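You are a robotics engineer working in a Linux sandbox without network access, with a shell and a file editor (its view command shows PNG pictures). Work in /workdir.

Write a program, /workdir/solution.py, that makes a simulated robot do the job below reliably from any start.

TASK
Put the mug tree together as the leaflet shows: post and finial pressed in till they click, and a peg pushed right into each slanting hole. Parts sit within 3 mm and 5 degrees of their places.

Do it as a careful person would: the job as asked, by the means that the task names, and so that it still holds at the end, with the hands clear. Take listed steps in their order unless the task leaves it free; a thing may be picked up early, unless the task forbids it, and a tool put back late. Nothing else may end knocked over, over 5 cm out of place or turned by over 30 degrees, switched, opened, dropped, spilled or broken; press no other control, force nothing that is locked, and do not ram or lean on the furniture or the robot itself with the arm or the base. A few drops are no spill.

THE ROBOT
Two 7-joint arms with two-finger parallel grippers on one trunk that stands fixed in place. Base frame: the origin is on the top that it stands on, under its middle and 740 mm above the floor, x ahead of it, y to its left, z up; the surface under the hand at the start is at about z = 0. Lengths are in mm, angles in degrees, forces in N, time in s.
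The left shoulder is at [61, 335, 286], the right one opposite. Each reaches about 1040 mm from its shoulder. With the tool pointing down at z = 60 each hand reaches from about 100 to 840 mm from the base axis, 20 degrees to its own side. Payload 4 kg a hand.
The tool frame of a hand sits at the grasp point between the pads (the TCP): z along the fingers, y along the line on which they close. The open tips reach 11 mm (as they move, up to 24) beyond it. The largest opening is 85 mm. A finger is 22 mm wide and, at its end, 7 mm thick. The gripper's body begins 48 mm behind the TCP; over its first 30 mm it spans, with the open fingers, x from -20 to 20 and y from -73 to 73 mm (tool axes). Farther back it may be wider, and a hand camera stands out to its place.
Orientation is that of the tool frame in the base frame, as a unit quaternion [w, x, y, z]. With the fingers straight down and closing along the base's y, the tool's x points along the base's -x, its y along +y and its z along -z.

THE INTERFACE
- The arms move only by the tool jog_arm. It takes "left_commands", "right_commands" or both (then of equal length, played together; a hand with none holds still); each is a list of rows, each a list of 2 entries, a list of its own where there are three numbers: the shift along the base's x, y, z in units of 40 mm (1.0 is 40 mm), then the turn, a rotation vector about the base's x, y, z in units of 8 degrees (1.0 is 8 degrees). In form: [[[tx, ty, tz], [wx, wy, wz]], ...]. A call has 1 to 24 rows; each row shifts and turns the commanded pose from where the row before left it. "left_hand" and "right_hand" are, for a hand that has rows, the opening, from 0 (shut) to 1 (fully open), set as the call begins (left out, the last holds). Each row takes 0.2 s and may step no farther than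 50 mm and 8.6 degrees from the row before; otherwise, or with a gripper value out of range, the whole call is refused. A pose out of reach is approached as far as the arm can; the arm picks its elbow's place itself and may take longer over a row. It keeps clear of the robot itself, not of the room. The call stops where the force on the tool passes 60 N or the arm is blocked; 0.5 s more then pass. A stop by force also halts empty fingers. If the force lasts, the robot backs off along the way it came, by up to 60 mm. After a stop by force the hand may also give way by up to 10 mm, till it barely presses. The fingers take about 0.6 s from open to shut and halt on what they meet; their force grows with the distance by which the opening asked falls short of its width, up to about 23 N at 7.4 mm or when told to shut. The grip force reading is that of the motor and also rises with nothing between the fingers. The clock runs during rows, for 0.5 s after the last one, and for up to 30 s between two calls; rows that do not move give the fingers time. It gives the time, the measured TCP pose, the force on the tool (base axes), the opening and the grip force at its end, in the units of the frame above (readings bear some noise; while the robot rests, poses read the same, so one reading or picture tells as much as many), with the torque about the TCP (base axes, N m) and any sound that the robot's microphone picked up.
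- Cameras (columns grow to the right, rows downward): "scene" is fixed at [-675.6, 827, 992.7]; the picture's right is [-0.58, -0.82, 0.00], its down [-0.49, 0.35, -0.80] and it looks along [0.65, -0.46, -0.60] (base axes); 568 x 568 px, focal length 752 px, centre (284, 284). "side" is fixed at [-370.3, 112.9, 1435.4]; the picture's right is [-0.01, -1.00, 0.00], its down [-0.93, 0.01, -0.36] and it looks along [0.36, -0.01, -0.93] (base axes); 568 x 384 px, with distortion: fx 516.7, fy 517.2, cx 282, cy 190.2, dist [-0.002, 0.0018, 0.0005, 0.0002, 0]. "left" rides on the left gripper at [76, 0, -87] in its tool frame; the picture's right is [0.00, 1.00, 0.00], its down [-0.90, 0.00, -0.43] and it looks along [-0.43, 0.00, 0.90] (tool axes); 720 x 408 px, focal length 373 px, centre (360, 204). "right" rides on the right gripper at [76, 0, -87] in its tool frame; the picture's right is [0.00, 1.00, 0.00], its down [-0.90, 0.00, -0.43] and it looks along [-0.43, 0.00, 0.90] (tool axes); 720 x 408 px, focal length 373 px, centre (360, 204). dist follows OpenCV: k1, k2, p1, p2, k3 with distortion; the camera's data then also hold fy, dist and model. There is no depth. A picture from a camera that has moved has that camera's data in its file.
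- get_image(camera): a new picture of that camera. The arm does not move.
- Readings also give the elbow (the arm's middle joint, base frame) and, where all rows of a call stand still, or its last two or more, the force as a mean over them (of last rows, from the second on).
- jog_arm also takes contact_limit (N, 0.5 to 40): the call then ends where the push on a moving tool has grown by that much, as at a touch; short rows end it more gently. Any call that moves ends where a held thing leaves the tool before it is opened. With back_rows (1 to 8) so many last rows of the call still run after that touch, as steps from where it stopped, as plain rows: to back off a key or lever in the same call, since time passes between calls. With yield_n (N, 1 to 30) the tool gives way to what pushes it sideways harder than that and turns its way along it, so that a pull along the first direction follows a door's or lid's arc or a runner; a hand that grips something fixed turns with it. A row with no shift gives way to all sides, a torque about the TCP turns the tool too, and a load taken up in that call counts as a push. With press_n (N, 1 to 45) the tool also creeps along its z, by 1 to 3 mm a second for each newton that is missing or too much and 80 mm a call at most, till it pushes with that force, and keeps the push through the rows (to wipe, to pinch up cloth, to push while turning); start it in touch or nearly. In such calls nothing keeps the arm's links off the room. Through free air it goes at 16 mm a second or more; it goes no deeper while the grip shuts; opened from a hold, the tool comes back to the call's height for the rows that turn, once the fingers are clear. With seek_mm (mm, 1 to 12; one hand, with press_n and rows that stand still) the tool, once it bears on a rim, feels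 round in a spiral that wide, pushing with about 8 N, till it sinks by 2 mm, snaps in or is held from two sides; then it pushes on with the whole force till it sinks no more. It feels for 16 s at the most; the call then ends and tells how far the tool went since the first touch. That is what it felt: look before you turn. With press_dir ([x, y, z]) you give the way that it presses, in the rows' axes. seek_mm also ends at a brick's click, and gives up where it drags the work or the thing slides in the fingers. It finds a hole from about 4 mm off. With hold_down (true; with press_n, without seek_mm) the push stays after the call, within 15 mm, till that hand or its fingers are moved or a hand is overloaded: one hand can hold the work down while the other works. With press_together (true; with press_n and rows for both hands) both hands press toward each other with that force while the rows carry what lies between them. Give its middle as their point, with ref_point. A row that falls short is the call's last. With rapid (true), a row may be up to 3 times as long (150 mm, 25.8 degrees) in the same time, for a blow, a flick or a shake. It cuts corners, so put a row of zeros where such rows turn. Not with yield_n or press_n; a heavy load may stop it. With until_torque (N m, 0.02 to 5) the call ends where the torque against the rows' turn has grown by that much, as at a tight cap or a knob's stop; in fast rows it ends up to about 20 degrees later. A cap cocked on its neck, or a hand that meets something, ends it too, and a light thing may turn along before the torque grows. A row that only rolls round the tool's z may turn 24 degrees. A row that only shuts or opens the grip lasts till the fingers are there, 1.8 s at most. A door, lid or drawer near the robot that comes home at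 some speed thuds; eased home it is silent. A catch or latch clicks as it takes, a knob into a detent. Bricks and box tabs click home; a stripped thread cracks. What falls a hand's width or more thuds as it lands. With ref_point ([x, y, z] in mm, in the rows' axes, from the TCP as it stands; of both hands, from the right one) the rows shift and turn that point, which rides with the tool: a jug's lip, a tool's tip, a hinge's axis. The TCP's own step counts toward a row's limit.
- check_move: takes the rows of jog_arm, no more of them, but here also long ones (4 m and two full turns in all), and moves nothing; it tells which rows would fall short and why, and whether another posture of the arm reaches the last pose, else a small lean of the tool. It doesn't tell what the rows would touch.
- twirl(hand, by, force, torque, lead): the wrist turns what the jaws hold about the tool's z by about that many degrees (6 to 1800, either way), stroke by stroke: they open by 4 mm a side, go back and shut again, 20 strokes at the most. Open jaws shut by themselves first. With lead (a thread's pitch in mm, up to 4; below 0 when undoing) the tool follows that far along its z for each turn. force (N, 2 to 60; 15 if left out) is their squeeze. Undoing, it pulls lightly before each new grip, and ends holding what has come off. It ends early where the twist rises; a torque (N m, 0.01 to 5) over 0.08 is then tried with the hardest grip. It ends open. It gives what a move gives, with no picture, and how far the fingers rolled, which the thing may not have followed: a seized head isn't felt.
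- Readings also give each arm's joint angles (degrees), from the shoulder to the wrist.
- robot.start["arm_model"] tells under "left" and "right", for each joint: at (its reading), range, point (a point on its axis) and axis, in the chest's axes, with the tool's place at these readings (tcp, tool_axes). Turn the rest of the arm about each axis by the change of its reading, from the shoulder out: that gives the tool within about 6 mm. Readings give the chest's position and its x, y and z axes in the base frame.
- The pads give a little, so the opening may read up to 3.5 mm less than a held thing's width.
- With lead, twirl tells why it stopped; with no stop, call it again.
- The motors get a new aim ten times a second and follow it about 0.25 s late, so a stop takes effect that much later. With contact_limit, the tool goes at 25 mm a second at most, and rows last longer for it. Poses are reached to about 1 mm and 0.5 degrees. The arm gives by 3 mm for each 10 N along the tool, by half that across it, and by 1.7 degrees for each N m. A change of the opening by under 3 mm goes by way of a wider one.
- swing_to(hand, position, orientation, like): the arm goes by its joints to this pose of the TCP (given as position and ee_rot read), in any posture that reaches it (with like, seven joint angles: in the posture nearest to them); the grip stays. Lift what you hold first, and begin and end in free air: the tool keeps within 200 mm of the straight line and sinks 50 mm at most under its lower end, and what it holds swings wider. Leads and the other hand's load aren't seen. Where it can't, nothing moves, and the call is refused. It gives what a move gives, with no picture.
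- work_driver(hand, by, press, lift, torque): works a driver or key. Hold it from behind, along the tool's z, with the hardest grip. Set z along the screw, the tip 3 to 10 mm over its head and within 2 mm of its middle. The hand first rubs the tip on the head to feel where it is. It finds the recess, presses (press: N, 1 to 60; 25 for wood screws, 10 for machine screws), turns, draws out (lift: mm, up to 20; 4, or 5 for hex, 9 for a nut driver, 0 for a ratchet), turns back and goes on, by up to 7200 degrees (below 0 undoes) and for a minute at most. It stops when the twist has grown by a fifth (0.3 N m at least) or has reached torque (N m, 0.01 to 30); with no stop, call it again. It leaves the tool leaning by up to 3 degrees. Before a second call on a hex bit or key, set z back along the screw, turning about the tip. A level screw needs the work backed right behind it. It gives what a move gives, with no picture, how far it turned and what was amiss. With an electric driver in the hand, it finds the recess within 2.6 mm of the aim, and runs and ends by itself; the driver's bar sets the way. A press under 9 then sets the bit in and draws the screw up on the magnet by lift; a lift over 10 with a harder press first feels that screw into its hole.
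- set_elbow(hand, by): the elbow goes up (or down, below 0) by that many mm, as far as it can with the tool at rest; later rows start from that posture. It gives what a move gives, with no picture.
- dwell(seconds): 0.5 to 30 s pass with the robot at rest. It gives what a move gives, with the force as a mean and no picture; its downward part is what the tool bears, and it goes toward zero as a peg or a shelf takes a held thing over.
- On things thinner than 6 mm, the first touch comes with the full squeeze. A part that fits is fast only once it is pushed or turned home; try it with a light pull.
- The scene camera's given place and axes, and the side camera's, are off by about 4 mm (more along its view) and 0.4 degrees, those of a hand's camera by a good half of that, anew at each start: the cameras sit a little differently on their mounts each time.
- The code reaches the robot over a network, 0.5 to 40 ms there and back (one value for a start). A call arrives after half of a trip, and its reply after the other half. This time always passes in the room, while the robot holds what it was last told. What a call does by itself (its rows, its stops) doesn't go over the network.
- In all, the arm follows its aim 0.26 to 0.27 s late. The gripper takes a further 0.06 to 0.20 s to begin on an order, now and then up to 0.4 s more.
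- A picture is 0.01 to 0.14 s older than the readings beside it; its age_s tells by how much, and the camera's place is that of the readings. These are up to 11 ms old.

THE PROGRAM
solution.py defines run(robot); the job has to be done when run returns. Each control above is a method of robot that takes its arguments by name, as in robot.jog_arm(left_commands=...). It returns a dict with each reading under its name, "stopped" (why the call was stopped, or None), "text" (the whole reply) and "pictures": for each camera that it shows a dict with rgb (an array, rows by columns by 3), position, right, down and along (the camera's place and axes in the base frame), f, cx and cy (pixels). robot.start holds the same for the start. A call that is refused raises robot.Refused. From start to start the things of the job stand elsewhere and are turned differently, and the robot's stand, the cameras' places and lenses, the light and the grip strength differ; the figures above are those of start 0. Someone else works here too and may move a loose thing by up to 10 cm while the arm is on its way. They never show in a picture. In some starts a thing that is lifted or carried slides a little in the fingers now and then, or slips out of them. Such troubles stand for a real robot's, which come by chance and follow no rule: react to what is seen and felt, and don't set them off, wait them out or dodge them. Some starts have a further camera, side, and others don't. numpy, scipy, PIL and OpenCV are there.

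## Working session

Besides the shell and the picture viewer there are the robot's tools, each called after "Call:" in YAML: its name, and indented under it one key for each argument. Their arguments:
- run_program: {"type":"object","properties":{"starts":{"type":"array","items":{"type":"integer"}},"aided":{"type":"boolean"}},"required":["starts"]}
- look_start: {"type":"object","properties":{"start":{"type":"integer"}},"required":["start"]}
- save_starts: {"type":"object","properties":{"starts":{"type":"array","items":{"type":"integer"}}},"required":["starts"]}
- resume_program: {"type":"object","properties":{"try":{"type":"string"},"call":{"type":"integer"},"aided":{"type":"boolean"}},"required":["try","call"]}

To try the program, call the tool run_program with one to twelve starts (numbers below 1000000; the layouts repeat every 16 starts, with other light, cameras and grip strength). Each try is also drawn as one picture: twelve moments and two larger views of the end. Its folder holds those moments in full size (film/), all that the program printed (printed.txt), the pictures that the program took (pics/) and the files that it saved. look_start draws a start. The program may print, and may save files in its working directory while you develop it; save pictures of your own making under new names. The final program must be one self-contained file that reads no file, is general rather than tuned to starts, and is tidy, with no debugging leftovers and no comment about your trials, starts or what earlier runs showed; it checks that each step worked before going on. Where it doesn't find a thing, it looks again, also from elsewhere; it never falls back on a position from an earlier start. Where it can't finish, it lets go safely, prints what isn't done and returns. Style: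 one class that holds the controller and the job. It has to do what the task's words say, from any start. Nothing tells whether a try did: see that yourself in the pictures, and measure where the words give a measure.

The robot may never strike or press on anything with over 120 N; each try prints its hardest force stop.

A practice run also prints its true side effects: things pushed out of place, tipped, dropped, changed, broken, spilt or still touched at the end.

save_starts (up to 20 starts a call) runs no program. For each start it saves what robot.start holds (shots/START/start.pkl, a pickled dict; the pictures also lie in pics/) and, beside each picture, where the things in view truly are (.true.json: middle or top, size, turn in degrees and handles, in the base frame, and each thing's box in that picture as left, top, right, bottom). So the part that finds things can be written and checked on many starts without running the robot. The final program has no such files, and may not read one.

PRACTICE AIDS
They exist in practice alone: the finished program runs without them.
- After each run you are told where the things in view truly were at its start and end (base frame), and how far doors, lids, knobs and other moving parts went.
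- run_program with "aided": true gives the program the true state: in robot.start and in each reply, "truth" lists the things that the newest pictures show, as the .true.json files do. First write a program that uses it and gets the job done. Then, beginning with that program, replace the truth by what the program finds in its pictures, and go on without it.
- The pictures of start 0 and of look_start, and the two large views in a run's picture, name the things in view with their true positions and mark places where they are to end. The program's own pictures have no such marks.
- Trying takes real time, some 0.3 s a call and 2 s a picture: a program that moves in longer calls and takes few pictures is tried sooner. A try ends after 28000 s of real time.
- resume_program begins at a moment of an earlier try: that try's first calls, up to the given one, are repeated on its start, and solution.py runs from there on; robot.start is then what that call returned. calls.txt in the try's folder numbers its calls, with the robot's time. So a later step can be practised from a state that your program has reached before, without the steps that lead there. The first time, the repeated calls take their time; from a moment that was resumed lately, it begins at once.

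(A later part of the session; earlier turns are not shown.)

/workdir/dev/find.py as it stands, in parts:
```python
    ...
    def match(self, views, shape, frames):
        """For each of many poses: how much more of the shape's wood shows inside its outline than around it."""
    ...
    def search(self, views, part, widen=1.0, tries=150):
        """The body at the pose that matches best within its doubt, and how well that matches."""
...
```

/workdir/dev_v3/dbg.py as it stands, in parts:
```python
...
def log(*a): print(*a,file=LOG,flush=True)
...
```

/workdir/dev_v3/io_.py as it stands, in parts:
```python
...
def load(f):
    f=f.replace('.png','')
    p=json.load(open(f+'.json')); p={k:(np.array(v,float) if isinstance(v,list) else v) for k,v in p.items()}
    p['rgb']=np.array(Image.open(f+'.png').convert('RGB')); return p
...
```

```bash
cd /workdir && cat > dev/t32.py <<'EOF'
import pickle,numpy as np,sys
from scipy.spatial.transform import Rotation
np.set_printoptions(precision=2,suppress=True,linewidth=200,sign=' ',floatmode='fixed')
R=pickle.load(open(sys.argv[1],'rb')); c=R[0][3][:3,3].copy(); R0=R[0][3][:3,:3]; p=R[0]
for r in R:
    tag,sh,sp,T,q,t=r; c+=sh
    print(f'{tag:6s} {t-p[5]:4.1f}',sh,'got',T[:3,3]-p[3][:3,3],'err',T[:3,3]-c,'rot',Rotation.from_matrix(T[:3,:3]@R0.T).as_rotvec(degrees=True),np.round((q-p[4])*10).astype(int)); p=r
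EOF
python3 dev/t32.py runs/032_start0/R.pkl
```

```text
start   0.0 [ 0.00  0.00  0.00] got [ 0.00  0.00  0.00] err [ 0.00  0.00  0.00] rot [ 0.00  0.00  0.00] [ 0  0  0  0  0  0  0]
zero    0.7 [ 0.00  0.00  0.00] got [ 0.00  0.00  0.00] err [ 0.00  0.00  0.00] rot [ 0.00  0.00  0.00] [ 0  0  0  0  0  0  0]
zero    0.7 [ 0.00  0.00  0.00] got [ 0.00  0.00  0.00] err [ 0.00  0.00  0.00] rot [ 0.00  0.00  0.00] [ 0  0  0  0  0  0  0]
zero    0.8 [ 0.00  0.00  0.00] got [ 0.00  0.00  0.00] err [ 0.00  0.00  0.00] rot [ 0.00  0.00  0.00] [ 0  0  0  0  0  0  0]
zero    0.7 [ 0.00  0.00  0.00] got [ 0.00  0.00  0.00] err [ 0.00  0.00  0.00] rot [ 0.00  0.00  0.00] [ 0  0  0  0  0  0  0]
rand    0.7 [ 0.09 -0.09  0.45] got [ 0.10 -0.10  1.00] err [ 0.01 -0.01  0.55] rot [ 0.00  0.00  0.00] [ 0  0  0 -2 -1  1 -1]
dwell   1.0 [ 0.00  0.00  0.00] got [ 0.00  0.00  0.00] err [ 0.01 -0.01  0.55] rot [ 0.00  0.00  0.00] [ 0  0  0  0  0  0  0]
rand    0.8 [ 0.07 -0.37  0.25] got [-0.70 -0.60 -0.10] err [-0.76 -0.23  0.20] rot [ 0.00  0.00  0.00] [-2 -1  0  2  0  0  2]
dwell   1.0 [ 0.00  0.00  0.00] got [ 0.00  0.00 -0.10] err [-0.76 -0.23  0.10] rot [ 0.00  0.00  0.00] [ 0  0  0  0  0  0 -1]
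rand    0.7 [ 0.91  0.66 -0.49] got [ 1.40  0.90 -0.70] err [-0.27  0.00 -0.11] rot [ 0.00  0.00  0.00] [ 2  2  1 -2  1 -1 -1]
dwell   1.0 [ 0.00  0.00  0.00] got [ 0.00 -0.10  0.00] err [-0.27 -0.10 -0.11] rot [ 0.00  0.00  0.00] [ 0  0  0  0  0  0  1]
rand    0.7 [-0.89 -0.44  0.03] got [-0.60 -0.70 -0.20] err [ 0.01 -0.36 -0.34] rot [ 0.00  0.00  0.00] [-2 -1 -1  2  0  0  1]
dwell   1.1 [ 0.00  0.00  0.00] got [ 0.00 -0.10  0.00] err [ 0.01 -0.46 -0.34] rot [ 0.00  0.00  0.00] [ 0  0  0  0  0  0  0]
rand    0.7 [-1.63 -0.15 -0.87] got [-1.60  0.10 -0.10] err [ 0.04 -0.21  0.43] rot [ 0.11  0.00 -0.03] [-1 -2 -1  3 -2 -2  0]
dwell   1.0 [ 0.00  0.00  0.00] got [ 0.00  0.00 -0.20] err [ 0.04 -0.21  0.23] rot [ 0.00  0.00  0.00] [ 0  0  0  0  1  0  0]
rand    0.7 [-0.51 -0.38 -0.22] got [ 0.00  0.00  0.10] err [ 0.55  0.17  0.56] rot [ 0.00  0.00  0.00] [ 0  0  0  0  0  0  0]
dwell   1.0 [ 0.00  0.00  0.00] got [ 0.00  0.00  0.00] err [ 0.55  0.17  0.56] rot [ 0.00  0.00  0.00] [ 0  0  0  0  0  0  0]
rand    0.8 [ 0.29  0.73 -0.09] got [ 0.00  0.00 -0.10] err [ 0.26 -0.55  0.55] rot [ 0.00  0.00  0.00] [ 0  0  0  0  0  0  0]
rand    0.7 [ 0.96 -0.47  0.25] got [ 1.00 -0.70  0.00] err [ 0.31 -0.79  0.30] rot [ 0.00  0.00  0.00] [ 0  1  1 -1  0  1  1]
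rand    0.7 [ 0.63  0.07 -0.52] got [ 0.70  0.80 -0.20] err [ 0.37 -0.06  0.62] rot [ 0.00  0.00  0.00] [ 2  1  0 -2  1  0 -1]
rand    0.8 [-0.65 -0.32  0.15] got [-0.60 -0.70  0.00] err [ 0.42 -0.43  0.47] rot [ 0.00  0.00  0.00] [-2 -1  0  2 -1  0  1]
rand    0.7 [-0.71 -0.15 -0.11] got [-0.90  0.50 -0.10] err [ 0.23  0.21  0.48] rot [ 0.00  0.00  0.00] [ 0 -1 -1  1  0 -1 -1]
rand    0.7 [ 0.38  0.15  0.25] got [ 0.00  0.00  0.00] err [-0.15  0.06  0.23] rot [ 0.00  0.00  0.00] [ 0  0  0  0  0  0  0]
rand    0.8 [-0.46 -0.09  0.55] got [ 0.00  0.00  0.00] err [ 0.31  0.15 -0.32] rot [ 0.00  0.00  0.00] [ 0  0  0  0  0  0  0]
rand    0.7 [ 1.05 -0.88  1.06] got [ 0.70 -1.30  1.40] err [-0.04 -0.27  0.02] rot [ 0.00  0.00  0.00] [-2  0  0 -2  0  3  1]
line    0.7 [ 1.10  0.47 -0.90] got [ 1.30  0.40 -1.10] err [ 0.16 -0.34 -0.18] rot [ 0.00  0.00  0.00] [ 2  3  1 -1  1  0  0]
line    0.7 [ 1.10  0.47 -0.90] got [ 1.00  0.80 -0.10] err [ 0.05 -0.01  0.62] rot [ 0.00  0.00  0.00] [ 2  1  1 -2  1  0 -1]
line    0.8 [ 1.10  0.47 -0.90] got [ 1.20  0.30 -0.90] err [ 0.15 -0.19  0.62] rot [ 0.00  0.00  0.00] [ 1  2  0 -1  2 -1  0]
line    0.7 [ 1.10  0.47 -0.90] got [ 0.70  0.80 -1.10] err [-0.25  0.14  0.42] rot [ 0.00  0.00  0.00] [ 2  2  1  0  1 -2  0]
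line    0.7 [ 1.10  0.47 -0.90] got [ 1.40  0.10 -1.20] err [ 0.04 -0.23  0.11] rot [ 0.00  0.00  0.00] [ 1  2  1 -1  1  0  0]
line    0.8 [ 1.10  0.47 -0.90] got [ 1.60  0.30 -1.00] err [ 0.54 -0.40  0.01] rot [ 0.00  0.00  0.00] [ 1  2  1  0  2 -1  0]
line    0.7 [ 1.10  0.47 -0.90] got [ 0.40  0.90 -1.10] err [-0.17  0.02 -0.19] rot [ 0.00  0.00  0.00] [ 1  2  0  0  1 -2 -1]
line    0.9 [ 1.10  0.47 -0.90] got [ 1.40  1.00 -0.50] err [ 0.13  0.55  0.21] rot [ 0.00  0.00  0.00] [ 2  2  1 -2  1  0  0]
line    0.7 [ 1.10  0.47 -0.90] got [ 1.10 -0.10 -1.30] err [ 0.13 -0.02 -0.19] rot [ 0.00  0.00  0.00] [ 1  2  0 -1  1 -1  0]
line    0.7 [ 1.10  0.47 -0.90] got [ 1.20  0.60 -0.50] err [ 0.22  0.10  0.21] rot [ 0.00  0.00  0.00] [ 2  2  1 -1  2  0 -1]
line    0.8 [ 1.10  0.47 -0.90] got [ 1.10  0.50 -0.70] err [ 0.22  0.13  0.41] rot [ 0.00  0.00  0.00] [ 1  2  1 -1  1 -1  0]
line    0.7 [ 1.10  0.47 -0.90] got [ 1.30  0.40 -1.20] err [ 0.41  0.06  0.11] rot [ 0.00  0.00  0.00] [ 1  2  1 -1  2  0  1]
tiny    0.7 [-0.15 -0.06  0.12] got [ 0.00 -0.10 -0.10] err [ 0.56  0.02 -0.11] rot [ 0.00  0.00  0.00] [ 0  0  0  0 -1  0  0]
tiny    0.8 [-0.15 -0.06  0.12] got [-0.80  0.40 -0.10] err [-0.09  0.48 -0.33] rot [ 0.00  0.00  0.00] [ 1 -1 -1  1  0 -1 -1]
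tiny    0.7 [-0.15 -0.06  0.12] got [ 0.10  0.00  0.10] err [ 0.16  0.55 -0.35] rot [ 0.00  0.00  0.00] [-1  0  0  0  0  0  0]
tiny    0.7 [-0.15 -0.06  0.12] got [ 0.00  0.00  0.00] err [ 0.30  0.61 -0.47] rot [ 0.00  0.00  0.00] [ 0  0  0  0  0  0  0]
tiny    0.8 [-0.15 -0.06  0.12] got [ 0.00 -0.50  0.70] err [ 0.45  0.17  0.11] rot [ 0.00  0.00  0.00] [-1 -1  0  0  0  0  0]
tiny    0.7 [-0.15 -0.06  0.12] got [ 0.10  0.10 -0.30] err [ 0.70  0.34 -0.31] rot [ 0.00  0.00  0.00] [ 1  1  0  0  0  0  0]
tiny    0.7 [-0.15 -0.06  0.12] got [-0.10  0.00  0.10] err [ 0.74  0.40 -0.33] rot [ 0.00  0.00  0.00] [ 0  0  0  0  0  0  0]
tiny    0.8 [-0.15 -0.06  0.12] got [-1.20 -0.80  0.70] err [-0.31 -0.34  0.25] rot [ 0.00  0.00  0.00] [-2 -2 -1  0 -1  1  1]
tiny    0.7 [-0.15 -0.06  0.12] got [ 0.10  0.00 -0.10] err [-0.06 -0.28  0.03] rot [ 0.00  0.00  0.00] [ 0  0  0  0  0  0  0]
tiny    0.7 [-0.15 -0.06  0.12] got [ 0.00  0.00  0.00] err [ 0.09 -0.21 -0.09] rot [ 0.00  0.00  0.00] [ 0  0  0  0  0  0  0]
tiny    0.8 [-0.15 -0.06  0.12] got [ 0.00  0.00  0.00] err [ 0.23 -0.15 -0.21] rot [ 0.00  0.00  0.00] [ 0  0  0  0  0  0  0]
tiny    0.7 [-0.15 -0.06  0.12] got [ 0.00  0.00  0.00] err [ 0.38 -0.09 -0.33] rot [ 0.00  0.00  0.00] [ 0  0  0  0  0  0  0]
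line3   1.5 [-2.21 -0.95  1.80] got [-1.80 -1.10  2.10] err [ 0.79 -0.24 -0.03] rot [ 0.00  0.00  0.00] [-3 -4 -1  2 -3  2  0]
line3   1.6 [-2.21 -0.95  1.80] got [-2.10 -0.80  2.10] err [ 0.90 -0.09  0.27] rot [ 0.00  0.00  0.00] [-2 -4 -2  1 -2  2  0]
line3   1.5 [-2.21 -0.95  1.80] got [-2.30 -1.00  1.50] err [ 0.80 -0.15 -0.03] rot [ 0.00  0.00  0.00] [-3 -3 -1  2 -3  1  1]
line3   1.5 [-2.21 -0.95  1.80] got [-1.90 -0.80  1.40] err [ 1.11 -0.00 -0.42] rot [ 0.00  0.00  0.00] [-3 -4 -1  2 -2  1  0]
line3   1.5 [-2.21 -0.95  1.80] got [-2.20 -1.00  1.90] err [ 1.12 -0.06 -0.32] rot [ 0.00  0.00  0.00] [-2 -3 -2  1 -2  2  0]
line3   1.6 [-2.21 -0.95  1.80] got [-1.60 -0.80  1.50] err [ 1.73  0.09 -0.62] rot [ 0.00  0.00  0.00] [-2 -3 -1  1 -2  1  1]
line3   1.5 [-2.21 -0.95  1.80] got [-2.10 -1.00  1.80] err [ 1.83  0.04 -0.62] rot [ 0.00  0.00  0.00] [-3 -4 -1  1 -3  2  0]
line3   1.5 [-2.21 -0.95  1.80] got [-1.90 -0.80  2.10] err [ 2.14  0.18 -0.31] rot [ 0.00  0.00  0.00] [-3 -4 -2  2 -2  3  1]
line3   1.6 [-2.21 -0.95  1.80] got [-2.00 -1.10  2.00] err [ 2.35  0.03 -0.11] rot [ 0.00  0.00  0.00] [-3 -3 -1  1 -3  2  0]
line3   1.5 [-2.21 -0.95  1.80] got [-3.20 -0.40  2.00] err [ 1.36  0.57  0.09] rot [ 0.00  0.00  0.00] [-3 -5 -2  2 -3  1  0]
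cl      0.7 [ 1.47  0.63 -1.20] got [ 1.80  0.10 -1.30] err [ 1.68  0.04 -0.01] rot [ 0.00  0.00  0.00] [ 1  3  1 -1  2 -1  0]
cl      0.8 [ 1.47  0.63 -1.20] got [ 1.90  1.10 -1.20] err [ 2.11  0.51 -0.01] rot [ 0.00  0.00  0.00] [ 4  3  1 -3  2  0 -1]
cl      0.7 [ 1.47  0.63 -1.20] got [ 1.40  0.30 -1.30] err [ 2.04  0.18 -0.11] rot [ 0.00  0.00  0.00] [ 1  3  1  0  2 -2  0]
cl      0.7 [ 1.47  0.63 -1.20] got [ 0.80  0.80 -1.20] err [ 1.37  0.35 -0.11] rot [ 0.00  0.00  0.00] [ 2  1  0  0  1 -2  0]
cl      0.8 [ 1.47  0.63 -1.20] got [ 1.90  0.50 -1.40] err [ 1.80  0.22 -0.32] rot [ 0.00  0.00  0.00] [ 1  4  2 -1  2 -1  0]
cl      0.7 [ 1.47  0.63 -1.20] got [ 1.90  0.40 -1.10] err [ 2.23 -0.01 -0.22] rot [ 0.00  0.00  0.00] [ 2  3  1 -2  2  0 -1]
cl      0.7 [ 1.47  0.63 -1.20] got [ 0.50  1.10 -1.00] err [ 1.25  0.46 -0.02] rot [ 0.00  0.00  0.00] [ 2  1  0  0  1 -2  0]
cl      0.8 [ 1.47  0.63 -1.20] got [ 2.00  0.20 -1.40] err [ 1.78  0.03 -0.22] rot [ 0.00  0.00  0.00] [ 2  3  1 -1  2 -1  0]
cl      0.7 [ 1.47  0.63 -1.20] got [ 1.50  0.30 -1.10] err [ 1.81 -0.30 -0.12] rot [ 0.00  0.00  0.00] [ 1  2  1 -1  2 -1  0]
cl      0.7 [ 1.47  0.63 -1.20] got [ 1.60  0.20 -0.90] err [ 1.94 -0.73  0.18] rot [ 0.00  0.00  0.00] [ 2  3  1 -2  2  0  0]
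long    1.3 [ 14.72   6.31 -11.98] got [ 14.70   7.40 -12.40] err [ 1.92  0.36 -0.24] rot [ 0.01  0.14  0.02] [ 19  27   9 -13  17  -9  -4]
long    1.4 [-14.72  -6.31  11.98] got [-15.30  -6.60  11.80] err [ 1.34  0.07 -0.42] rot [ 0.11  0.00 -0.03] [-20 -27 -10  14 -17   8   3]
long    1.3 [ 14.72   6.31 -11.98] got [ 15.20   6.40 -11.80] err [ 1.82  0.16 -0.24] rot [-0.02  0.15 -0.10] [ 19  27   9 -14  17  -9  -3]
long    1.3 [-14.72  -6.31  11.98] got [-15.10  -6.80  11.80] err [ 1.44 -0.33 -0.42] rot [ 0.00  0.00  0.00] [-20 -27 -10  15 -17   8   3]
long    1.4 [ 14.72   6.31 -11.98] got [ 15.40   6.70 -12.30] err [ 2.12  0.06 -0.74] rot [ 0.01  0.14  0.02] [ 20  27  10 -15  18  -8  -3]
long    1.3 [-14.72  -6.31  11.98] got [-14.90  -6.10  12.60] err [ 1.94  0.27 -0.12] rot [ 0.00  0.00  0.00] [-19 -26 -11  13 -17   8   2]
long    1.3 [ 14.72   6.31 -11.98] got [ 14.50   6.40 -12.10] err [ 1.72  0.36 -0.24] rot [ 0.00  0.00  0.00] [ 19  26  10 -13  17  -8  -3]
long    1.4 [-14.72  -6.31  11.98] got [-15.30  -6.90  12.00] err [ 1.14 -0.23 -0.22] rot [ 0.00  0.00  0.00] [-20 -27 -11  15 -17   8   3]
long    1.3 [ 14.72   6.31 -11.98] got [ 15.80   6.70 -11.70] err [ 2.22  0.16  0.06] rot [ 0.01  0.14  0.02] [ 19  28  10 -16  18  -7  -3]
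long    1.3 [-14.72  -6.31  11.98] got [-14.80  -6.50  12.30] err [ 2.14 -0.03  0.38] rot [ 0.11  0.00 -0.03] [-19 -27 -11  13 -17   8   2]
press0  0.8 [ 1.47  0.63 -1.20] got [ 1.80  0.30 -1.80] err [ 2.47 -0.36 -0.23] rot [-0.00  0.11  0.01] [ 2  4  1 -1  2 -1  0]
press0  0.7 [-1.47 -0.63  1.20] got [-2.00 -0.40  0.90] err [ 1.94 -0.13 -0.52] rot [-0.00  0.11  0.01] [-2 -3 -1  3 -2  0  0]
press0  0.7 [ 1.47  0.63 -1.20] got [ 1.50  0.10 -1.20] err [ 1.97 -0.66 -0.53] rot [-0.00  0.11  0.01] [ 1  2  1 -1  2  0  0]
press0  0.8 [-1.47 -0.63  1.20] got [-1.40 -0.10  1.20] err [ 2.04 -0.13 -0.52] rot [ 0.00  0.00  0.00] [-1 -2 -1  1 -2  0  0]
press0  0.7 [ 1.47  0.63 -1.20] got [ 1.60  0.10 -1.20] err [ 2.17 -0.66 -0.53] rot [ 0.00  0.00  0.00] [ 1  2  1 -1  2 -1  0]
press0  0.7 [-1.47 -0.63  1.20] got [-1.50 -0.10  1.10] err [ 2.14 -0.13 -0.62] rot [ 0.00  0.00  0.00] [-1 -2 -1  1 -2  1  0]
press0  0.8 [ 1.47  0.63 -1.20] got [ 1.50  0.10 -1.40] err [ 2.17 -0.66 -0.83] rot [ 0.00  0.00  0.00] [ 1  3  1 -1  2 -1  0]
press0  0.7 [-1.47 -0.63  1.20] got [-1.60 -0.20  1.20] err [ 2.04 -0.23 -0.82] rot [ 0.00  0.00  0.00] [-1 -3 -1  1 -2  1  0]
press0  0.7 [ 1.47  0.63 -1.20] got [ 1.30  0.20 -1.00] err [ 1.87 -0.66 -0.63] rot [ 0.00  0.00  0.00] [ 1  3  1 -1  2 -1  0]
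press0  0.8 [-1.47 -0.63  1.20] got [-1.30 -0.10  0.80] err [ 2.04 -0.13 -1.02] rot [ 0.00  0.00  0.00] [-2 -3 -1  1 -2  0  0]
swing   0.7 [ 0.25  0.08 -0.04] got [ 1.10  0.70  0.30] err [ 2.89  0.49 -0.69] rot [ 0.00  0.00  0.00] [ 3  2  1 -3  2  2 -1]
swing   0.8 [-0.31  0.30  0.06] got [ 1.10  1.40 -0.20] err [ 4.30  1.58 -0.95] rot [ 0.00  0.00  0.00] [ 3  2  0 -3  1  0 -2]
swing   0.7 [ 0.30  0.02  0.26] got [-0.70 -0.80  0.00] err [ 3.30  0.77 -1.21] rot [ 0.00  0.00  0.00] [-2 -1  0  2 -1 -1  2]
swing   0.8 [-0.20  0.24  0.16] got [-0.30 -0.60 -1.40] err [ 3.20 -0.07 -2.77] rot [ 0.00  0.00  0.00] [-2  0  0  4  0 -2  1]
swing   0.7 [-0.49 -0.10  0.33] got [-2.00 -0.20  1.40] err [ 1.69 -0.17 -1.70] rot [ 0.00  0.00  0.00] [-1 -3 -2  1 -2  1  0]
swing   0.8 [ 0.20 -0.14  0.04] got [ 3.50 -0.60 -2.60] err [ 4.98 -0.63 -4.34] rot [ 0.00  0.00  0.00] [ 1  4  2 -1  4 -1  1]
swing   0.7 [ 0.16 -0.17 -0.16] got [-3.30 -0.90  4.40] err [ 1.52 -1.36  0.22] rot [ 0.00  0.00  0.00] [-3 -6 -2 -1 -4  4 -1]
swing   0.8 [-0.09 -0.02  0.04] got [ 2.40  2.30 -4.00] err [ 4.01  0.96 -3.82] rot [-0.00  0.11  0.01] [ 5  6  2  0  3 -5 -1]
swing   0.8 [-0.22  0.12 -0.57] got [ 0.00 -0.10  3.30] err [ 4.22  0.74  0.05] rot [-0.00  0.11  0.01] [ 0 -1 -1 -4 -1  5 -1]
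swing   0.7 [-0.40  0.10 -0.11] got [-1.40 -0.30 -2.20] err [ 3.22  0.34 -2.04] rot [-0.00  0.11  0.01] [-2 -1  0  5  0 -4  1]
swing   0.8 [-0.20 -0.22 -0.38] got [ 0.80 -1.30  3.20] err [ 4.22 -0.74  1.54] rot [-0.00  0.11  0.01] [-2 -1 -1 -4 -1  6  1]
swing   0.7 [ 0.49  0.18 -0.26] got [-0.80  0.50 -2.80] err [ 2.93 -0.42 -1.00] rot [-0.00  0.11  0.01] [ 1  1  0  4  0 -6  0]
```

```bash
cd /workdir/dev && cat t26.py; cat t22.py | head -20; cat > t33.py <<'EOF'
import sys,re,glob,numpy as np
def roll(el,az,yaw):
    el,az,yaw=np.radians([el,az,yaw]); z=np.array([np.cos(el)*np.cos(az),np.cos(el)*np.sin(az),np.sin(el)]); h=np.array([np.cos(yaw),np.sin(yaw),0]); x=h-np.array([0,0,1])*(h@z)/z[2]
    up=np.array([0,0,1])-z*z[2]; up/=np.linalg.norm(up); return (np.degrees(np.arctan2(x@np.cross(z,up),x@up))+15)%30-15
for r in sorted(glob.glob(f'/workdir/runs/{sys.argv[1]}_start*')):
    print('==',r); o=''
    for l in open(r+'/log.txt'):
        if l.startswith('> carry_out'): print(o) if o else 0; o=l[12:25]
        if l.startswith(('> slide','> draw_out','> offer')): o+=' '+l[2:7]
        if l.startswith('> inspect'): print(o) if o else 0; o=''
        m=re.match(r'  fit\d+ \[\d+, \d+\] peg .*el (\S+) az (\S+) yaw (\S+) .* err \[.*\] (\d+) (\S+)',l)
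        if m and o and 20<float(m[1])<50: o+=f' {m[4]}/{roll(float(m[1]),float(m[2]),float(m[5])):+.0f}({roll(float(m[1]),float(m[2]),float(m[3])):+.0f})'
        if l.startswith('  judge') and o: o+=' '+re.search('OK|BAD',l)[0]
    print(o)
EOF
python3 t33.py 031
```

```text
import re,sys,numpy as np
def b(a,e=0): a,e=np.radians([a,e]); return np.array([np.cos(a)*np.cos(e),np.sin(a)*np.cos(e),np.sin(e)])
Z=np.array([0,0,1.]); last=None
for l in open(sys.argv[1]+'/log.txt'):
    m=re.search(r'fit\d+ .* peg .* el (\S+) az (\S+) yaw (\S+) share.* (\d+) (\S+)$',l)
    if m: last=m
    if l.startswith(('> slide','> let_settle')) and last:
        el,az,yw,ti,ty=map(float,last.groups()); a=b(az,el); up=Z-a*a[2]; up/=np.linalg.norm(up); y=np.cross(a,up)
        r=[]
        for w in (ty,yw):
            h=b(w); x=h-Z*(h@a)/a[2]; r.append(np.degrees(np.arctan2(x@y,x@up)))
        print(l.strip()[:45],f'true {r[0]:.1f} -> {(r[0]+15)%30-15:+.1f}; believed {(r[1]+15)%30-15:+.1f}')
import pickle,sys,numpy as np
def looks(d):
    f=open(d+'/looks.pkl','rb')
    while 1:
        try: yield pickle.load(f)
        except EOFError: return
if __name__=='__main__':
  last=None
  for L in looks(sys.argv[1]):
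    T=L['now'].get('truth',[]); p=[t for t in T if t['name']=='mug tree post']
    if not p: continue
    c=np.array(p[0]['centre']); o=[]
    for t in T:
        d=np.array(t['centre'])-c
        if t['name']=='maple peg' and np.hypot(*d[:2])<47 and t['centre'][2]>100: o.append((int(t['centre'][2]),int(round((np.degrees(np.arctan2(d[1],d[0]))-p[0]['yaw']+30)%360-30)),t['tilt']))
    o.sort()
    if o and [x[2] for x in o]!=last: print(L['n'],L['now']['time_s'],o); last=[x[2] for x in o]
  print([t for t in T if t['name']=='maple peg'][0])
== /workdir/runs/031_start1
post call 40  offer
post call 88  offer
lower peg 1 c offer 55/+0(-0) 55/+0(+0) slide 56/-2(+1) 58/-3(-0) OK
lower peg 2 c offer 48/+11(+3) 55/+7(-0) slide 55/+8(+1) 59/+11(+0) BAD
lower peg 2 c 59/+11(+0) slide 58/+0(+0) OK
middle peg 1  offer 51/-13(-1) 55/-13(+0) slide 55/-14(-1) 60/-15(-0) BAD
middle peg 1  60/-15(-1) slide 58/+3(+0) OK
middle peg 2  offer 53/-1(-1) 55/+0(+1) slide 55/-0(-0) 58/-1(-0) OK
upper peg 1 c offer 54/-0(+1) 55/+1(+0) slide 54/+1(+1) 58/-0(-0) OK
upper peg 2 c offer 56/+0(+0) 55/+0(-1) slide 55/+0(+1) 58/-0(+0) OK
finial call 4 offer draw_ offer

== /workdir/runs/031_start11
post call 41  offer
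lower peg 1 c
 offer 54/-1(-1) 55/-1(-0) slide 55/-3(-0) 58/-1(-0) OK
lower peg 2 c offer 53/+7(+1) 55/+6(-0) slide 55/+6(-1) 59/+10(+0) BAD
lower peg 2 c 59/+11(+1) slide 58/+3(+0) OK
middle peg 1  offer 57/+12(-0) 55/+11(-1) slide 60/+12(-1) draw_
middle peg 1  offer 55/+7(-1) 55/+7(+0) slide 55/+8(-1) 59/+6(-0) BAD
middle peg 1  59/+6(+0) slide 58/-4(-0) OK
middle peg 2  offer 55/-3(+0) 54/+14(-1) slide 61/+14(-0) draw_
lower peg 1 c 58/-1(-0) slide 60/-14(-0) BAD
lower peg 1 c 60/-14(-0) slide 59/+4(-0) OK
lower peg 2 c 60/+14(+1) slide 58/+0(-0) OK
middle peg 2 
lower peg 2 c 58/+0(-1) slide 59/-9(+0) BAD
lower peg 2 c 59/-11(-0) slide 60/+12(+0) BAD
lower peg 2 c 60/+13(+0) slide 58/+0(-0) OK
middle peg 2 
lower peg 1 c 59/+12(+1) slide 58/-3(-1) OK
middle peg 1  60/+15(-1) slide 58/-1(-0) OK
middle peg 2  offer 56/+7(-1) 55/+8(-1) slide 54/+9(+1) 59/+9(+1) BAD
middle peg 2  59/+9(+1) slide 58/+2(+0) OK
upper peg 1 c
upper peg 1 c offer 55/-14(+1) 55/+14(-1) slide 54/-14(+1) 60/+15(+0) BAD
upper peg 1 c 60/-15(+0) slide 58/+3(+1) OK
upper peg 2 c
upper peg 2 c
upper peg 2 c
upper peg 2 c
upper peg 2 c
== /workdir/runs/031_start14
post call 72  offer
lower peg 1 c
 offer 56/-2(-1) 54/-0(+0) slide 60/-0(-0) draw_
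lower peg 1 c offer 55/-1(-1) 56/-1(-1) slide 54/-1(-0) 58/-0(-0) OK
lower peg 2 c offer 56/+0(-0) 55/-0(-0) slide 55/+1(+1) 58/+1(+0) OK
middle peg 1  offer 56/+0(-0) 55/+1(-1) slide 56/+1(+1) 58/-0(-0) OK
middle peg 2  offer 55/-1(-0) 55/+2(+0) slide 55/+2(+0) 58/-1(-1) OK
upper peg 1 c offer 56/+1(+0) 54/+0(+0) slide 67/-2(-0)
== /workdir/runs/031_start15
post call 70  offer
lower peg 1 c
 offer 54/+0(+0) 55/+0(-0) slide 56/+0(+0) 58/-0(+0) OK
lower peg 2 c
 offer 54/-1(+0) 55/+1(-0) slide 54/-0(-1) 58/-1(-0) OK
middle peg 1  offer 55/+1(+0) 55/-1(+0) slide 55/-1(-0) 58/-1(-0) OK
middle peg 2  offer 54/+0(+0) 55/+0(+0) slide 56/-2(-1) draw_ offer 57/+0(+2) 56/+1(+0) slide 56/-1(+0) 58/+0(+1) OK
upper peg 1 c offer 57/+2(+3) 55/+1(+1) slide 63/+4(+3)

== /workdir/runs/031_start2
post call 41  offer
lower peg 1 c
 offer 54/-1(-0) 55/-1(+0) slide 55/+1(+0) 58/+1(+0) OK
lower peg 2 c offer 54/-3(+2) 55/-4(-1) slide 54/-3(+0) 59/-5(+0) OK
middle peg 1  offer 52/+0(+1) 55/+0(-0) slide 54/+5(-0) 59/+7(-0) OK
middle peg 2  offer 53/-3(-1) 55/-3(+1) slide 56/-4(-2) 59/-3(+1) OK
upper peg 1 c offer 53/+0(+0) 55/+1(+0) slide 55/-1(-0) 58/-0(+0) OK
upper peg 2 c offer 56/+0(-0) 55/-1(-0) slide 55/-0(-1) 58/-1(-0) OK
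lower peg 2 c 60/+15(-1) slide 58/+2(+0) OK
middle peg 1  60/-13(+2) slide 58/+2(+0) OK
middle peg 2  59/-10(-0) slide 59/+6(-0) OK
finial call 4 offer
middle peg 2  59/+8(+0) slide 59/-5(-0) OK

== /workdir/runs/031_start4
post call 41  offer
lower peg 1 c offer 53/+14(-1) 55/+14(+0) slide 55/+14(+0) 60/+15(+0) BAD
lower peg 1 c 60/+15(+0) slide 58/+1(-0) OK
lower peg 2 c offer 53/+4(+1) 55/+2(-1) slide 55/+3(+0) 59/+3(-0) OK
middle peg 1  offer 54/+0(-0) 53/-0(+0) slide 57/+4(-0) draw_ offer 51/+6(-0) 53/+5(-1) slide 59/+7(+1) draw_
middle peg 1  offer 53/+8(+0) 54/+8(-0) slide 55/+9(-0) 60/+15(+0) BAD
middle peg 1  60/-15(+0) slide 58/-0(-1) OK
middle peg 2  offer 53/-6(-1) 55/-7(+0) slide 58/-7(-0) draw_ offer 54/-8(-1) 55/-8(+0) slide 56/-8(+1) 59/-10(-0) BAD
middle peg 2  59/-9(-0) slide 60/+14(+0) BAD
middle peg 2  60/+14(+1) slide 58/+3(+0) OK
upper peg 1 c offer 56/-1(-0) 55/-1(-1) 55/+0(-0) slide 62/-3(-1) draw_
lower peg 2 c 60/-14(+1) slide 58/+2(+1) OK
upper peg 1 c offer 56/-14(-0) 55/-13(+0) slide 55/-12(-0) 60/+15(-1) BAD
upper peg 1 c 60/-15(-1) slide 58/-0(+0) OK
upper peg 2 c
lower peg 1 c 60/-13(+0) slide 58/-1(-0) OK
middle peg 1  60/-15(+1) slide 58/-0(-0) OK
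upper peg 2 c
upper peg 2 c
upper peg 2 c
upper peg 2 c
```

```bash
cd /workdir && for n in 1 4 11; do echo == $n; awk '/^> fetch/{f=1; print} /^> (offer|slide|survey)/{f=0} f && (/  fit.* peg .* el (8|9)/ || /contact_limit/ || /hand=0.00/)' runs/031_start$n/log.txt | cut -c1-150 | head -42; done
```

```text
== 1
> fetch post call 40 t=84.4
    47 jog_a r contact_limit=8.00 t=106.0 [247.8, -105.5, 199.2] F [-0.1, 1.5, 0.5] o 58.1 q [37, 14, -4, 114, -9, 63, -36]  
    48 jog_a r right_hand=0.00 t=107.7 [247.9, -105.5, 199.3] F [0.3, -0.5, 0.3] o 37.5 q [37, 14, -4, 114, -9, 63, -36]  
> fetch lower peg 1 call 121 t=243.3
  fit14 [126] peg [  6.5 108.9   0.5] el 89.8 az -1.9 yaw -19.7 share 0.63/122 d [ 1.45  0.97 -0.19  0.19 -0.09 -0.01] err [-0.3  1.9 -0. ] 0 -80.0
    129 jog_a r contact_limit=8.00 t=259.5 [6.6, 108.9, 76.8] F [0.9, 0.6, 0.0] o 36.2 q [73, 37, -5, 116, -51, 35, -52]  
    130 jog_a r right_hand=0.00 t=260.6 [6.7, 109.0, 76.7] F [-0.3, 0.0, 0.3] o 14.8 q [73, 37, -5, 116, -51, 35, -52]  
  fit15 [134] peg [  6.5 107.6  68.6] el 88.8 az 73.7 yaw -19.9 share 0.72/123 d [-0.11 -0.69  0.63 -0.67  0.18  0.37] err [-1.3  1.5 -0.9] 1 -80.0
> fetch lower peg 2 call 160 t=307.9
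  fit21 [165] peg [ -4.2 161.3   0.6] el 89.9 az -13.9 yaw -169.7 share 0.74/142 d [-0.54  0.35 -0.55  0.37  0.09 -0.01] err [-2.1  1.3  0.1] 0 -80.0
    168 jog_a l contact_limit=8.00 t=326.4 [-4.0, 162.2, 76.2] F [-0.1, 0.3, -0.4] o 36.3 q [-14, -47, -142, 125, 0, 52, 40]  
    169 jog_a l contact_limit=8.00 t=327.1 [-3.6, 161.1, 76.3] F [-0.9, -0.4, -1.0] o 36.3 q [-14, -47, -142, 125, 1, 52, 40]  
    170 jog_a l left_hand=0.00 t=328.2 [-3.6, 161.1, 76.2] F [-0.2, 0.0, 0.3] o 14.9 q [-14, -47, -142, 125, 1, 52, 40]  
  fit22 [174] peg [-10.3 160.6  72.5] el 83.9 az 14.5 yaw -169.7 share 0.54/128 d [-3.38  0.46  0.35  0.39  3.1  -0.36] err [-2.7 -0.2  0.8] 1 -80.0
> fetch lower peg 2 call 203 t=373.0
    213 jog_a l contact_limit=8.00 t=389.4 [235.3, 89.2, 127.0] F [0.1, 0.9, -0.3] o 35.8 q [19, 28, -5, 125, -36, 52, 67]  
    214 jog_a l left_hand=0.00 t=390.5 [235.3, 89.3, 127.1] F [-0.8, 0.0, 0.3] o 14.8 q [19, 28, -5, 125, -37, 52, 68]  
> fetch middle peg 1 call 224 t=406.1
  fit32 [229] peg [ 59.5 118.    0.8] el 89.0 az 4.5 yaw 10.2 share 0.56/124 d [ 0.56  0.55 -0.21  0.14  0.11 -0.02] err [-0.7  1.1  0.3] 0 -80.0
    232 jog_a r contact_limit=8.00 t=421.8 [60.5, 117.0, 76.4] F [1.0, -0.1, 0.4] o 36.6 q [70, 45, -2, 95, -30, 60, -42]  
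    233 jog_a r contact_limit=8.00 t=422.5 [60.2, 118.4, 77.3] F [0.0, 0.5, -0.3] o 36.6 q [70, 45, -2, 95, -30, 59, -42]  
    234 jog_a r right_hand=0.00 t=423.7 [60.3, 118.6, 77.4] F [0.0, 0.0, 0.1] o 15.3 q [70, 45, -2, 95, -30, 59, -42]  
  fit33 [238] peg [ 62.  117.7  69.7] el 88.6 az 127.5 yaw 9.4 share 0.73/127 d [-2.23 -1.14  0.23 -1.67 -0.18  0.92] err [-1.7  0.6  0.2] 1 -80.0
> fetch middle peg 1 call 267 t=469.1
    277 jog_a r contact_limit=8.00 t=484.2 [301.0, -16.0, 179.8] F [0.1, -0.1, -0.5] o 36.3 q [-1, 36, -47, 105, -6, 54, 125]  
    278 jog_a r right_hand=0.00 t=485.1 [300.8, -16.1, 179.7] F [-0.6, -0.6, 0.7] o 15.1 q [-2, 36, -48, 106, -6, 54, 125]  
> fetch middle peg 2 call 287 t=497.8
  fit43 [292] peg [114.8 126.9   0.1] el 89.8 az 69.8 yaw -79.7 share 0.70/125 d [ 0.65  0.09 -0.12  0.1  -0.18  0.  ] err [-1.2  0.  -0.4] 0 -80.0
    295 jog_a l contact_limit=8.00 t=515.1 [114.7, 127.7, 76.0] F [0.0, -0.1, 0.3] o 36.4 q [75, 35, -2, 122, 3, 53, 0]  
    296 jog_a l left_hand=0.00 t=516.2 [114.7, 127.7, 75.9] F [-0.8, 0.0, -0.6] o 14.7 q [75, 35, -2, 122, 3, 53, 0]  
  fit44 [300] peg [116.2 126.8  70.7] el 88.0 az 108.8 yaw -79.6 share 0.74/123 d [-2.85  0.4   0.    0.41  1.   -0.22] err [-0.3  1.3  0.2] 1 -80.0
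> fetch upper peg 1 call 328 t=564.3
  fit50 [332] peg [104.7 180.6   0.4] el 89.6 az -40.3 yaw -19.7 share 0.76/123 d [ 0.09 -0.31 -0.12 -0.38 -0.03  0.02] err [-1.   0.4 -0.1] 0 -80.0
    335 jog_a l contact_limit=8.00 t=575.1 [105.3, 181.0, 76.5] F [0.2, 0.1, 0.3] o 36.0 q [15, 38, -42, 136, 11, 40, -46]  
    336 jog_a l left_hand=0.00 t=576.3 [105.3, 181.0, 76.6] F [0.1, 0.5, -0.3] o 14.9 q [15, 38, -42, 136, 11, 40, -46]  
  fit51 [340] peg [105.2 178.3  68.9] el 88.6 az 132.6 yaw -20.3 share 0.85/129 d [-1.8  -0.36 -0.45 -0.41  0.01  0.24] err [-1.6  1.1 -0.7] 1 -80.0
> fetch upper peg 2 call 366 t=615.1
  fit57 [371] peg [ 50.  171.8   0.3] el 89.1 az -4.1 yaw -19.7 share 0.68/124 d [ 0.83  0.46 -0.19 -0.28  0.21  0.04] err [-1.3  1.7 -0.2] 0 -80.0
    374 jog_a r contact_limit=8.00 t=627.2 [50.1, 171.9, 76.4] F [0.0, 0.3, -0.7] o 36.1 q [70, 43, -3, 101, -43, 44, -59]  
    375 jog_a r contact_limit=8.00 t=628.0 [51.7, 171.5, 76.6] F [0.4, 0.4, 0.2] o 36.1 q [70, 42, -4, 102, -44, 43, -58]  
    376 jog_a r contact_limit=8.00 t=628.7 [51.6, 171.8, 75.6] F [0.4, 0.6, 0.7] o 36.1 q [70, 43, -3, 101, -43, 44, -59]  
    377 jog_a r right_hand=0.00 t=629.6 [51.6, 171.9, 75.7] F [0.1, 0.9, 0.9] o 15.0 q [70, 43, -3, 101, -43, 44, -59]  
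== 4
> fetch post call 41 t=91.1
    48 jog_a r contact_limit=8.00 t=112.1 [264.0, -208.2, 198.9] F [-0.3, -0.2, -0.2] o 58.2 q [22, 10, -2, 121, -6, 64, -20]  
    49 jog_a r right_hand=0.00 t=113.8 [263.7, -209.0, 198.9] F [-0.6, -0.9, 0.1] o 36.7 q [21, 9, -2, 121, -6, 64, -20]  
> fetch lower peg 1 call 79 t=163.8
  fit9 [83] peg [220.5 139.8  -0.4] el 89.9 az 93.1 yaw -41.4 share 0.74/119 d [ 0.    0.56 -0.13 -0.15  0.14 -0.  ] err [-0.5  0.8 -0.9] 0 -101.0
    86 jog_a r contact_limit=8.00 t=179.1 [219.9, 140.6, 74.7] F [0.5, -0.7, 0.2] o 36.6 q [51, 42, -4, 103, -44, 42, -60]  
    87 jog_a r contact_limit=8.00 t=179.9 [220.3, 138.7, 75.2] F [-0.9, 0.2, -0.2] o 36.6 q [50, 42, -4, 104, -44, 41, -59]  
    88 jog_a r contact_limit=8.00 t=180.6 [220.9, 140.2, 77.0] F [-0.1, -0.5, -0.2] o 36.6 q [50, 42, -4, 103, -44, 42, -60]  
    89 jog_a r contact_limit=8.00 t=181.4 [220.3, 140.8, 74.9] F [0.0, -0.4, -0.3] o 36.6 q [50, 42, -4, 103, -44, 41, -59]  
    90 jog_a r right_hand=0.00 t=182.5 [220.3, 140.8, 74.9] F [0.1, 0.5, -0.1] o 14.9 q [50, 42, -4, 103, -44, 41, -59]  
  fit10 [94] peg [220.4 138.7  71.1] el 89.4 az 18.4 yaw -41.9 share 0.69/126 d [-2.47 -0.61 -1.42 -0.71  0.4   0.37] err [-0.2  0.8 -0.4] 1 -117.0
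> fetch lower peg 1 call 122 t=224.5
    132 jog_a r contact_limit=8.00 t=239.8 [247.9, -28.9, 125.1] F [-0.5, 1.0, 0.7] o 36.5 q [35, 34, -2, 108, -28, 61, 118]  
    133 jog_a r contact_limit=8.00 t=240.6 [246.0, -29.4, 126.4] F [-0.1, -1.1, -0.2] o 36.5 q [35, 33, -2, 109, -28, 61, 119]  
    134 jog_a r contact_limit=8.00 t=241.3 [248.7, -28.7, 126.5] F [-0.8, 0.1, 0.1] o 36.5 q [35, 33, -2, 108, -28, 61, 119]  
    135 jog_a r contact_limit=8.00 t=242.1 [246.8, -29.0, 126.3] F [-0.2, -0.5, 0.1] o 36.5 q [35, 33, -2, 109, -28, 60, 118]  
    136 jog_a r right_hand=0.00 t=243.2 [247.1, -28.9, 126.5] F [0.9, -0.2, 0.0] o 14.8 q [35, 34, -2, 108, -28, 61, 118]  
> fetch lower peg 2 call 145 t=256.3
  fit20 [150] peg [231.5 192.1  -0.2] el 89.9 az 84.7 yaw -41.4 share 0.80/124 d [ 0.25 -0.02  0.02 -0.11 -0.04  0.  ] err [-0.5  1.2 -0.7] 0 -102.0
    153 jog_a r contact_limit=8.00 t=275.5 [230.6, 191.8, 75.3] F [-0.4, -0.3, -0.4] o 35.8 q [54, 46, -2, 93, -41, 46, -66]  
    154 jog_a r contact_limit=8.00 t=276.2 [231.5, 191.8, 75.3] F [0.6, 0.7, 0.0] o 35.8 q [54, 46, -2, 93, -41, 45, -67]  
    155 jog_a r right_hand=0.00 t=277.2 [231.5, 191.8, 75.3] F [-0.4, -0.2, -0.3] o 15.0 q [54, 46, -2, 93, -41, 45, -67]  
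  fit21 [159] peg [232.1 191.3  69.7] el 89.2 az 131.3 yaw -41.1 share 0.75/124 d [-1.79 -0.61 -1.37 -0.56  0.69  0.34] err [-0.3  0.8 -0.8] 0 -102.0
> fetch middle peg 1 call 188 t=321.0
  fit27 [192] peg [167.7 149.7  -0.1] el 89.7 az 108.2 yaw -41.4 share 0.59/121 d [ 1.01  0.1  -0.26  0.29  0.05  0.  ] err [ 0.6  0.9 -0.6] 0 -102.0
    195 jog_a l contact_limit=8.00 t=333.5 [167.8, 151.0, 76.5] F [-0.4, -0.7, 0.2] o 36.3 q [50, 34, -1, 123, -6, 52, -5]  
    196 jog_a l contact_limit=8.00 t=334.2 [167.1, 150.1, 76.0] F [0.4, 0.5, -1.3] o 36.3 q [51, 34, -1, 123, -6, 52, -6]  
    197 jog_a l left_hand=0.00 t=335.4 [167.1, 150.0, 76.0] F [-0.3, 0.5, 0.3] o 14.7 q [51, 34, -1, 123, -6, 52, -6]  
  fit28 [201] peg [166.3 150.9  69.8] el 88.6 az 139.5 yaw -42.6 share 0.68/119 d [-0.77 -0.21  1.31 -0.27  0.1   0.15] err [-0.5  0.6  0.3] 0 -102.0
> fetch middle peg 1 call 301 t=520.6
    311 jog_a l contact_limit=8.00 t=535.5 [232.5, 29.9, 179.9] F [-0.5, 0.0, -0.2] o 35.9 q [37, 28, -2, 106, -25, 69, 117]  
    312 jog_a l contact_limit=8.00 t=536.3 [230.9, 28.1, 180.8] F [-0.2, 0.5, 0.5] o 35.9 q [37, 27, -2, 106, -25, 68, 116]  
    313 jog_a l contact_limit=8.00 t=537.0 [231.5, 29.5, 180.3] F [0.0, -0.6, -0.1] o 35.9 q [37, 27, -2, 106, -25, 69, 116]  
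    314 jog_a l left_hand=0.00 t=538.2 [231.5, 29.5, 180.3] F [-0.2, 0.2, 1.0] o 14.6 q [37, 27, -2, 106, -25, 69, 116]  
> fetch middle peg 2 call 323 t=550.8
  fit47 [328] peg [176.4 204.9  -0.7] el 89.9 az -71.6 yaw -41.5 share 0.69/137 d [-1.27  1.17 -0.03 -0.08  0.05  0.  ] err [-1.5  1.8 -1.2] 0 -102.0
    331 jog_a r contact_limit=8.00 t=564.1 [175.9, 204.8, 75.2] F [0.5, 0.0, 0.4] o 35.5 q [51, 49, -4, 100, -64, 48, -44]  
    332 jog_a r right_hand=0.00 t=565.5 [175.9, 204.6, 75.2] F [0.3, -0.2, 0.4] o 14.9 q [52, 49, -4, 100, -64, 48, -44]  
  fit48 [336] peg [175.4 206.2  67.2] el 89.7 az -170.8 yaw -40.9 share 0.82/130 d [-0.34  0.4   2.81 -0.05 -0.1   0.06] err [-2.9  3.2 -3.3] 0 -101.0
> fetch middle peg 2 call 379 t=629.6
    392 jog_a r contact_limit=8.00 t=656.1 [112.9, -32.5, 180.1] F [-0.6, 0.2, -0.3] o 35.6 q [98, 10, 2, 125, 21, 48, -77]  
    393 jog_a r right_hand=0.00 t=657.3 [112.7, -32.4, 180.0] F [-0.4, 1.3, -0.1] o 14.6 q [98, 10, 2, 125, 21, 48, -77]  
== 11
> fetch post call 41 t=93.2
    48 jog_a r contact_limit=8.00 t=115.0 [278.8, -47.4, 199.4] F [-1.0, 0.0, -0.3] o 58.2 q [39, 17, -2, 110, -16, 59, -62]  ['head pan, tilt: [6.2, 
    49 jog_a r right_hand=0.00 t=116.7 [278.6, -47.7, 199.3] F [-0.4, 0.2, 0.0] o 37.4 q [39, 17, -2, 110, -16, 59, -62]  ['head pan, tilt: [6.2, 62.1
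> fetch lower peg 1 call 106 t=210.6
  fit13 [111] peg [156.7 187.1   0.2] el 89.8 az -61.0 yaw -53.1 share 0.69/123 d [ 0.4   0.25 -0.09  0.28 -0.02 -0.  ] err [-0.2  0.9 -0.3] 0 -83.0
    114 jog_a r contact_limit=8.00 t=226.1 [156.8, 186.9, 76.1] F [1.0, 0.9, -0.7] o 36.3 q [60, 40, -6, 108, -54, 28, -70]  ['head pan, tilt: [6.2, 6
    115 jog_a r right_hand=0.00 t=227.4 [156.9, 187.0, 76.2] F [0.5, -0.6, 0.5] o 14.7 q [60, 40, -6, 108, -54, 28, -70]  ['head pan, tilt: [6.2, 62.1
  fit14 [119] peg [156.4 185.9  71.2] el 88.2 az 114.8 yaw -53.9 share 0.76/127 d [-2.61 -0.7  -0.27 -0.84  1.27  0.48] err [-1.2  1.2 -0.4] 0 -83.0
> fetch lower peg 2 call 144 t=267.4
  fit20 [150] peg [102.1 180.7   0.2] el 89.8 az -20.4 yaw -23.2 share 0.68/124 d [ 0.67  0.36 -0.27  0.16 -0.04 -0.  ] err [-0.8  0.6 -0.3] 0 -83.0
    153 jog_a r contact_limit=8.00 t=286.9 [101.1, 180.8, 75.4] F [1.2, -0.5, 0.2] o 36.1 q [65, 44, -4, 98, -41, 46, -60]  ['head pan, tilt: [6.2, 62
    154 jog_a r contact_limit=8.00 t=287.6 [103.0, 181.4, 77.3] F [1.1, -0.4, 0.2] o 36.1 q [65, 44, -3, 97, -40, 46, -61]  ['head pan, tilt: [6.2, 62
    155 jog_a r contact_limit=8.00 t=288.3 [102.0, 180.3, 75.9] F [-0.3, -0.1, -0.4] o 36.1 q [65, 44, -4, 98, -40, 46, -60]  ['head pan, tilt: [6.2, 
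    156 jog_a r right_hand=0.00 t=289.4 [102.0, 180.2, 75.8] F [0.2, -0.1, 0.1] o 14.8 q [65, 44, -4, 98, -40, 46, -60]  ['head pan, tilt: [6.2, 62.1]
  fit21 [160] peg [104.5 179.   71.6] el 89.7 az -75.0 yaw -22.5 share 0.73/125 d [-1.07  0.1  -1.91  0.05  1.57 -0.03] err [0.6 0.7 0.1] 0 -83.0
> fetch lower peg 2 call 189 t=330.7
    202 jog_a l contact_limit=8.00 t=375.9 [81.2, 75.8, 126.9] F [-0.9, 0.7, -0.6] o 35.5 q [-6, -76, -147, 126, 37, 55, 6]  ['head pan, tilt: [6.2, 6
    203 jog_a l contact_limit=8.00 t=376.7 [83.3, 75.0, 125.7] F [0.1, -0.1, 0.0] o 35.5 q [-7, -76, -147, 126, 36, 55, 6]  ['head pan, tilt: [6.2, 62
    204 jog_a l contact_limit=8.00 t=377.4 [83.2, 74.9, 127.7] F [0.2, 0.5, -0.4] o 35.5 q [-7, -75, -147, 126, 37, 55, 6]  ['head pan, tilt: [6.2, 62
    205 jog_a l contact_limit=8.00 t=378.1 [81.7, 76.1, 126.6] F [0.4, -0.1, -0.7] o 35.5 q [-6, -75, -147, 126, 37, 55, 6]  ['head pan, tilt: [6.2, 6
    206 jog_a l left_hand=0.00 t=379.3 [81.7, 76.1, 126.4] F [0.2, -0.5, -0.2] o 14.9 q [-6, -76, -147, 126, 37, 55, 6]  ['head pan, tilt: [6.2, 62.1]
> fetch middle peg 1 call 218 t=401.6
  fit31 [222] peg [150.9 240.1  -0. ] el 89.9 az -115.8 yaw -23.1 share 0.73/131 d [ 0.62 -0.46 -0.   -0.11  0.11  0.  ] err [-0.1  0.1 -0.5] 0 -83.0
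    225 jog_a l contact_limit=8.00 t=413.1 [149.7, 240.4, 75.7] F [-0.3, 0.2, -0.6] o 36.7 q [31, 41, 0, 127, -6, 56, -2]  ['head pan, tilt: [6.2, 62.
    226 jog_a l contact_limit=8.00 t=413.9 [152.5, 239.2, 75.9] F [0.5, -0.5, 0.5] o 36.7 q [30, 41, 0, 127, -6, 57, -2]  ['head pan, tilt: [6.2, 62.1
    227 jog_a l contact_limit=8.00 t=414.6 [150.4, 240.6, 77.0] F [0.3, 0.1, 0.4] o 36.7 q [31, 41, 0, 127, -6, 57, -2]  ['head pan, tilt: [6.2, 62.1]
    228 jog_a l contact_limit=8.00 t=415.3 [150.5, 240.4, 77.0] F [-0.2, -0.4, -0.4] o 36.7 q [31, 41, 0, 127, -6, 57, -2]  ['head pan, tilt: [6.2, 62
    229 jog_a l left_hand=0.00 t=416.4 [150.5, 240.5, 76.9] F [0.6, -0.2, 0.4] o 14.7 q [31, 41, 0, 127, -6, 57, -2]  ['head pan, tilt: [6.2, 62.1]']
  fit32 [233] peg [146.9 241.8  65.2] el 87.0 az -24.1 yaw -23.1 share 0.86/133 d [-0.69 -0.15  2.78 -0.24 -1.44  0.24] err [-3.   0.8 -3.4] 1 -101.0
> fetch middle peg 1 call 301 t=556.6
  fit39 [305] peg [ 93.7 234.   -0.5] el 89.9 az -37.9 yaw -30.0 share 0.60/142 d [-1.58  1.12  0.18 -0.05  0.05  0.  ] err [-2.3  0.9 -1. ] 0 -83.0
    308 jog_a r contact_limit=8.00 t=582.9 [93.7, 233.5, 76.2] F [-0.4, 0.2, -0.1] o 36.3 q [63, 51, -2, 94, -61, 52, -47]  ['head pan, tilt: [6.2, 62
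    309 jog_a r right_hand=0.00 t=584.0 [93.4, 233.5, 76.2] F [-0.3, -0.2, -0.2] o 14.9 q [63, 51, -1, 94, -61, 52, -47]  ['head pan, tilt: [6.2, 62.1
  fit40 [313] peg [ 91.5 235.4  65.3] el 89.0 az -49.4 yaw -30.6 share 0.86/133 d [ 1.71  0.48  1.66  0.65 -3.94 -0.64] err [-4.   1.8 -3.2] 1 -83.0
> fetch middle peg 1 call 340 t=631.5
    351 jog_a l contact_limit=8.00 t=649.8 [193.9, 71.0, 182.8] F [0.4, 0.3, -0.1] o 36.3 q [34, 18, -2, 120, -28, 61, 120]  ['head pan, tilt: [6.2, 6
    352 jog_a l contact_limit=8.00 t=650.5 [193.1, 71.9, 180.5] F [0.5, 0.8, -0.8] o 36.3 q [34, 18, -2, 121, -29, 60, 122]  ['head pan, tilt: [6.2, 6
    353 jog_a l left_hand=0.00 t=651.7 [193.3, 72.1, 180.9] F [0.5, 0.7, 1.4] o 14.7 q [34, 18, -2, 121, -29, 61, 122]  ['head pan, tilt: [6.2, 62.1]'
> fetch middle peg 2 call 362 t=664.1
  fit50 [367] peg [ 45.3 172.7  -0.3] el 89.7 az 124.4 yaw -0.0 share 0.55/141 d [-1.26  0.2  -0.04 -0.07  0.04 -0.  ] err [-2.8 -0.1 -0.8] 0 -83.0
    370 jog_a r contact_limit=8.00 t=679.5 [43.9, 171.8, 74.4] F [0.0, -0.2, 0.4] o 35.5 q [66, 54, -3, 86, -42, 67, -42]  ['head pan, tilt: [6.2, 62.
    371 jog_a r contact_limit=8.00 t=680.2 [46.3, 172.8, 75.7] F [-0.8, -0.2, -0.3] o 35.5 q [66, 54, -3, 86, -42, 67, -42]  ['head pan, tilt: [6.2, 6
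```

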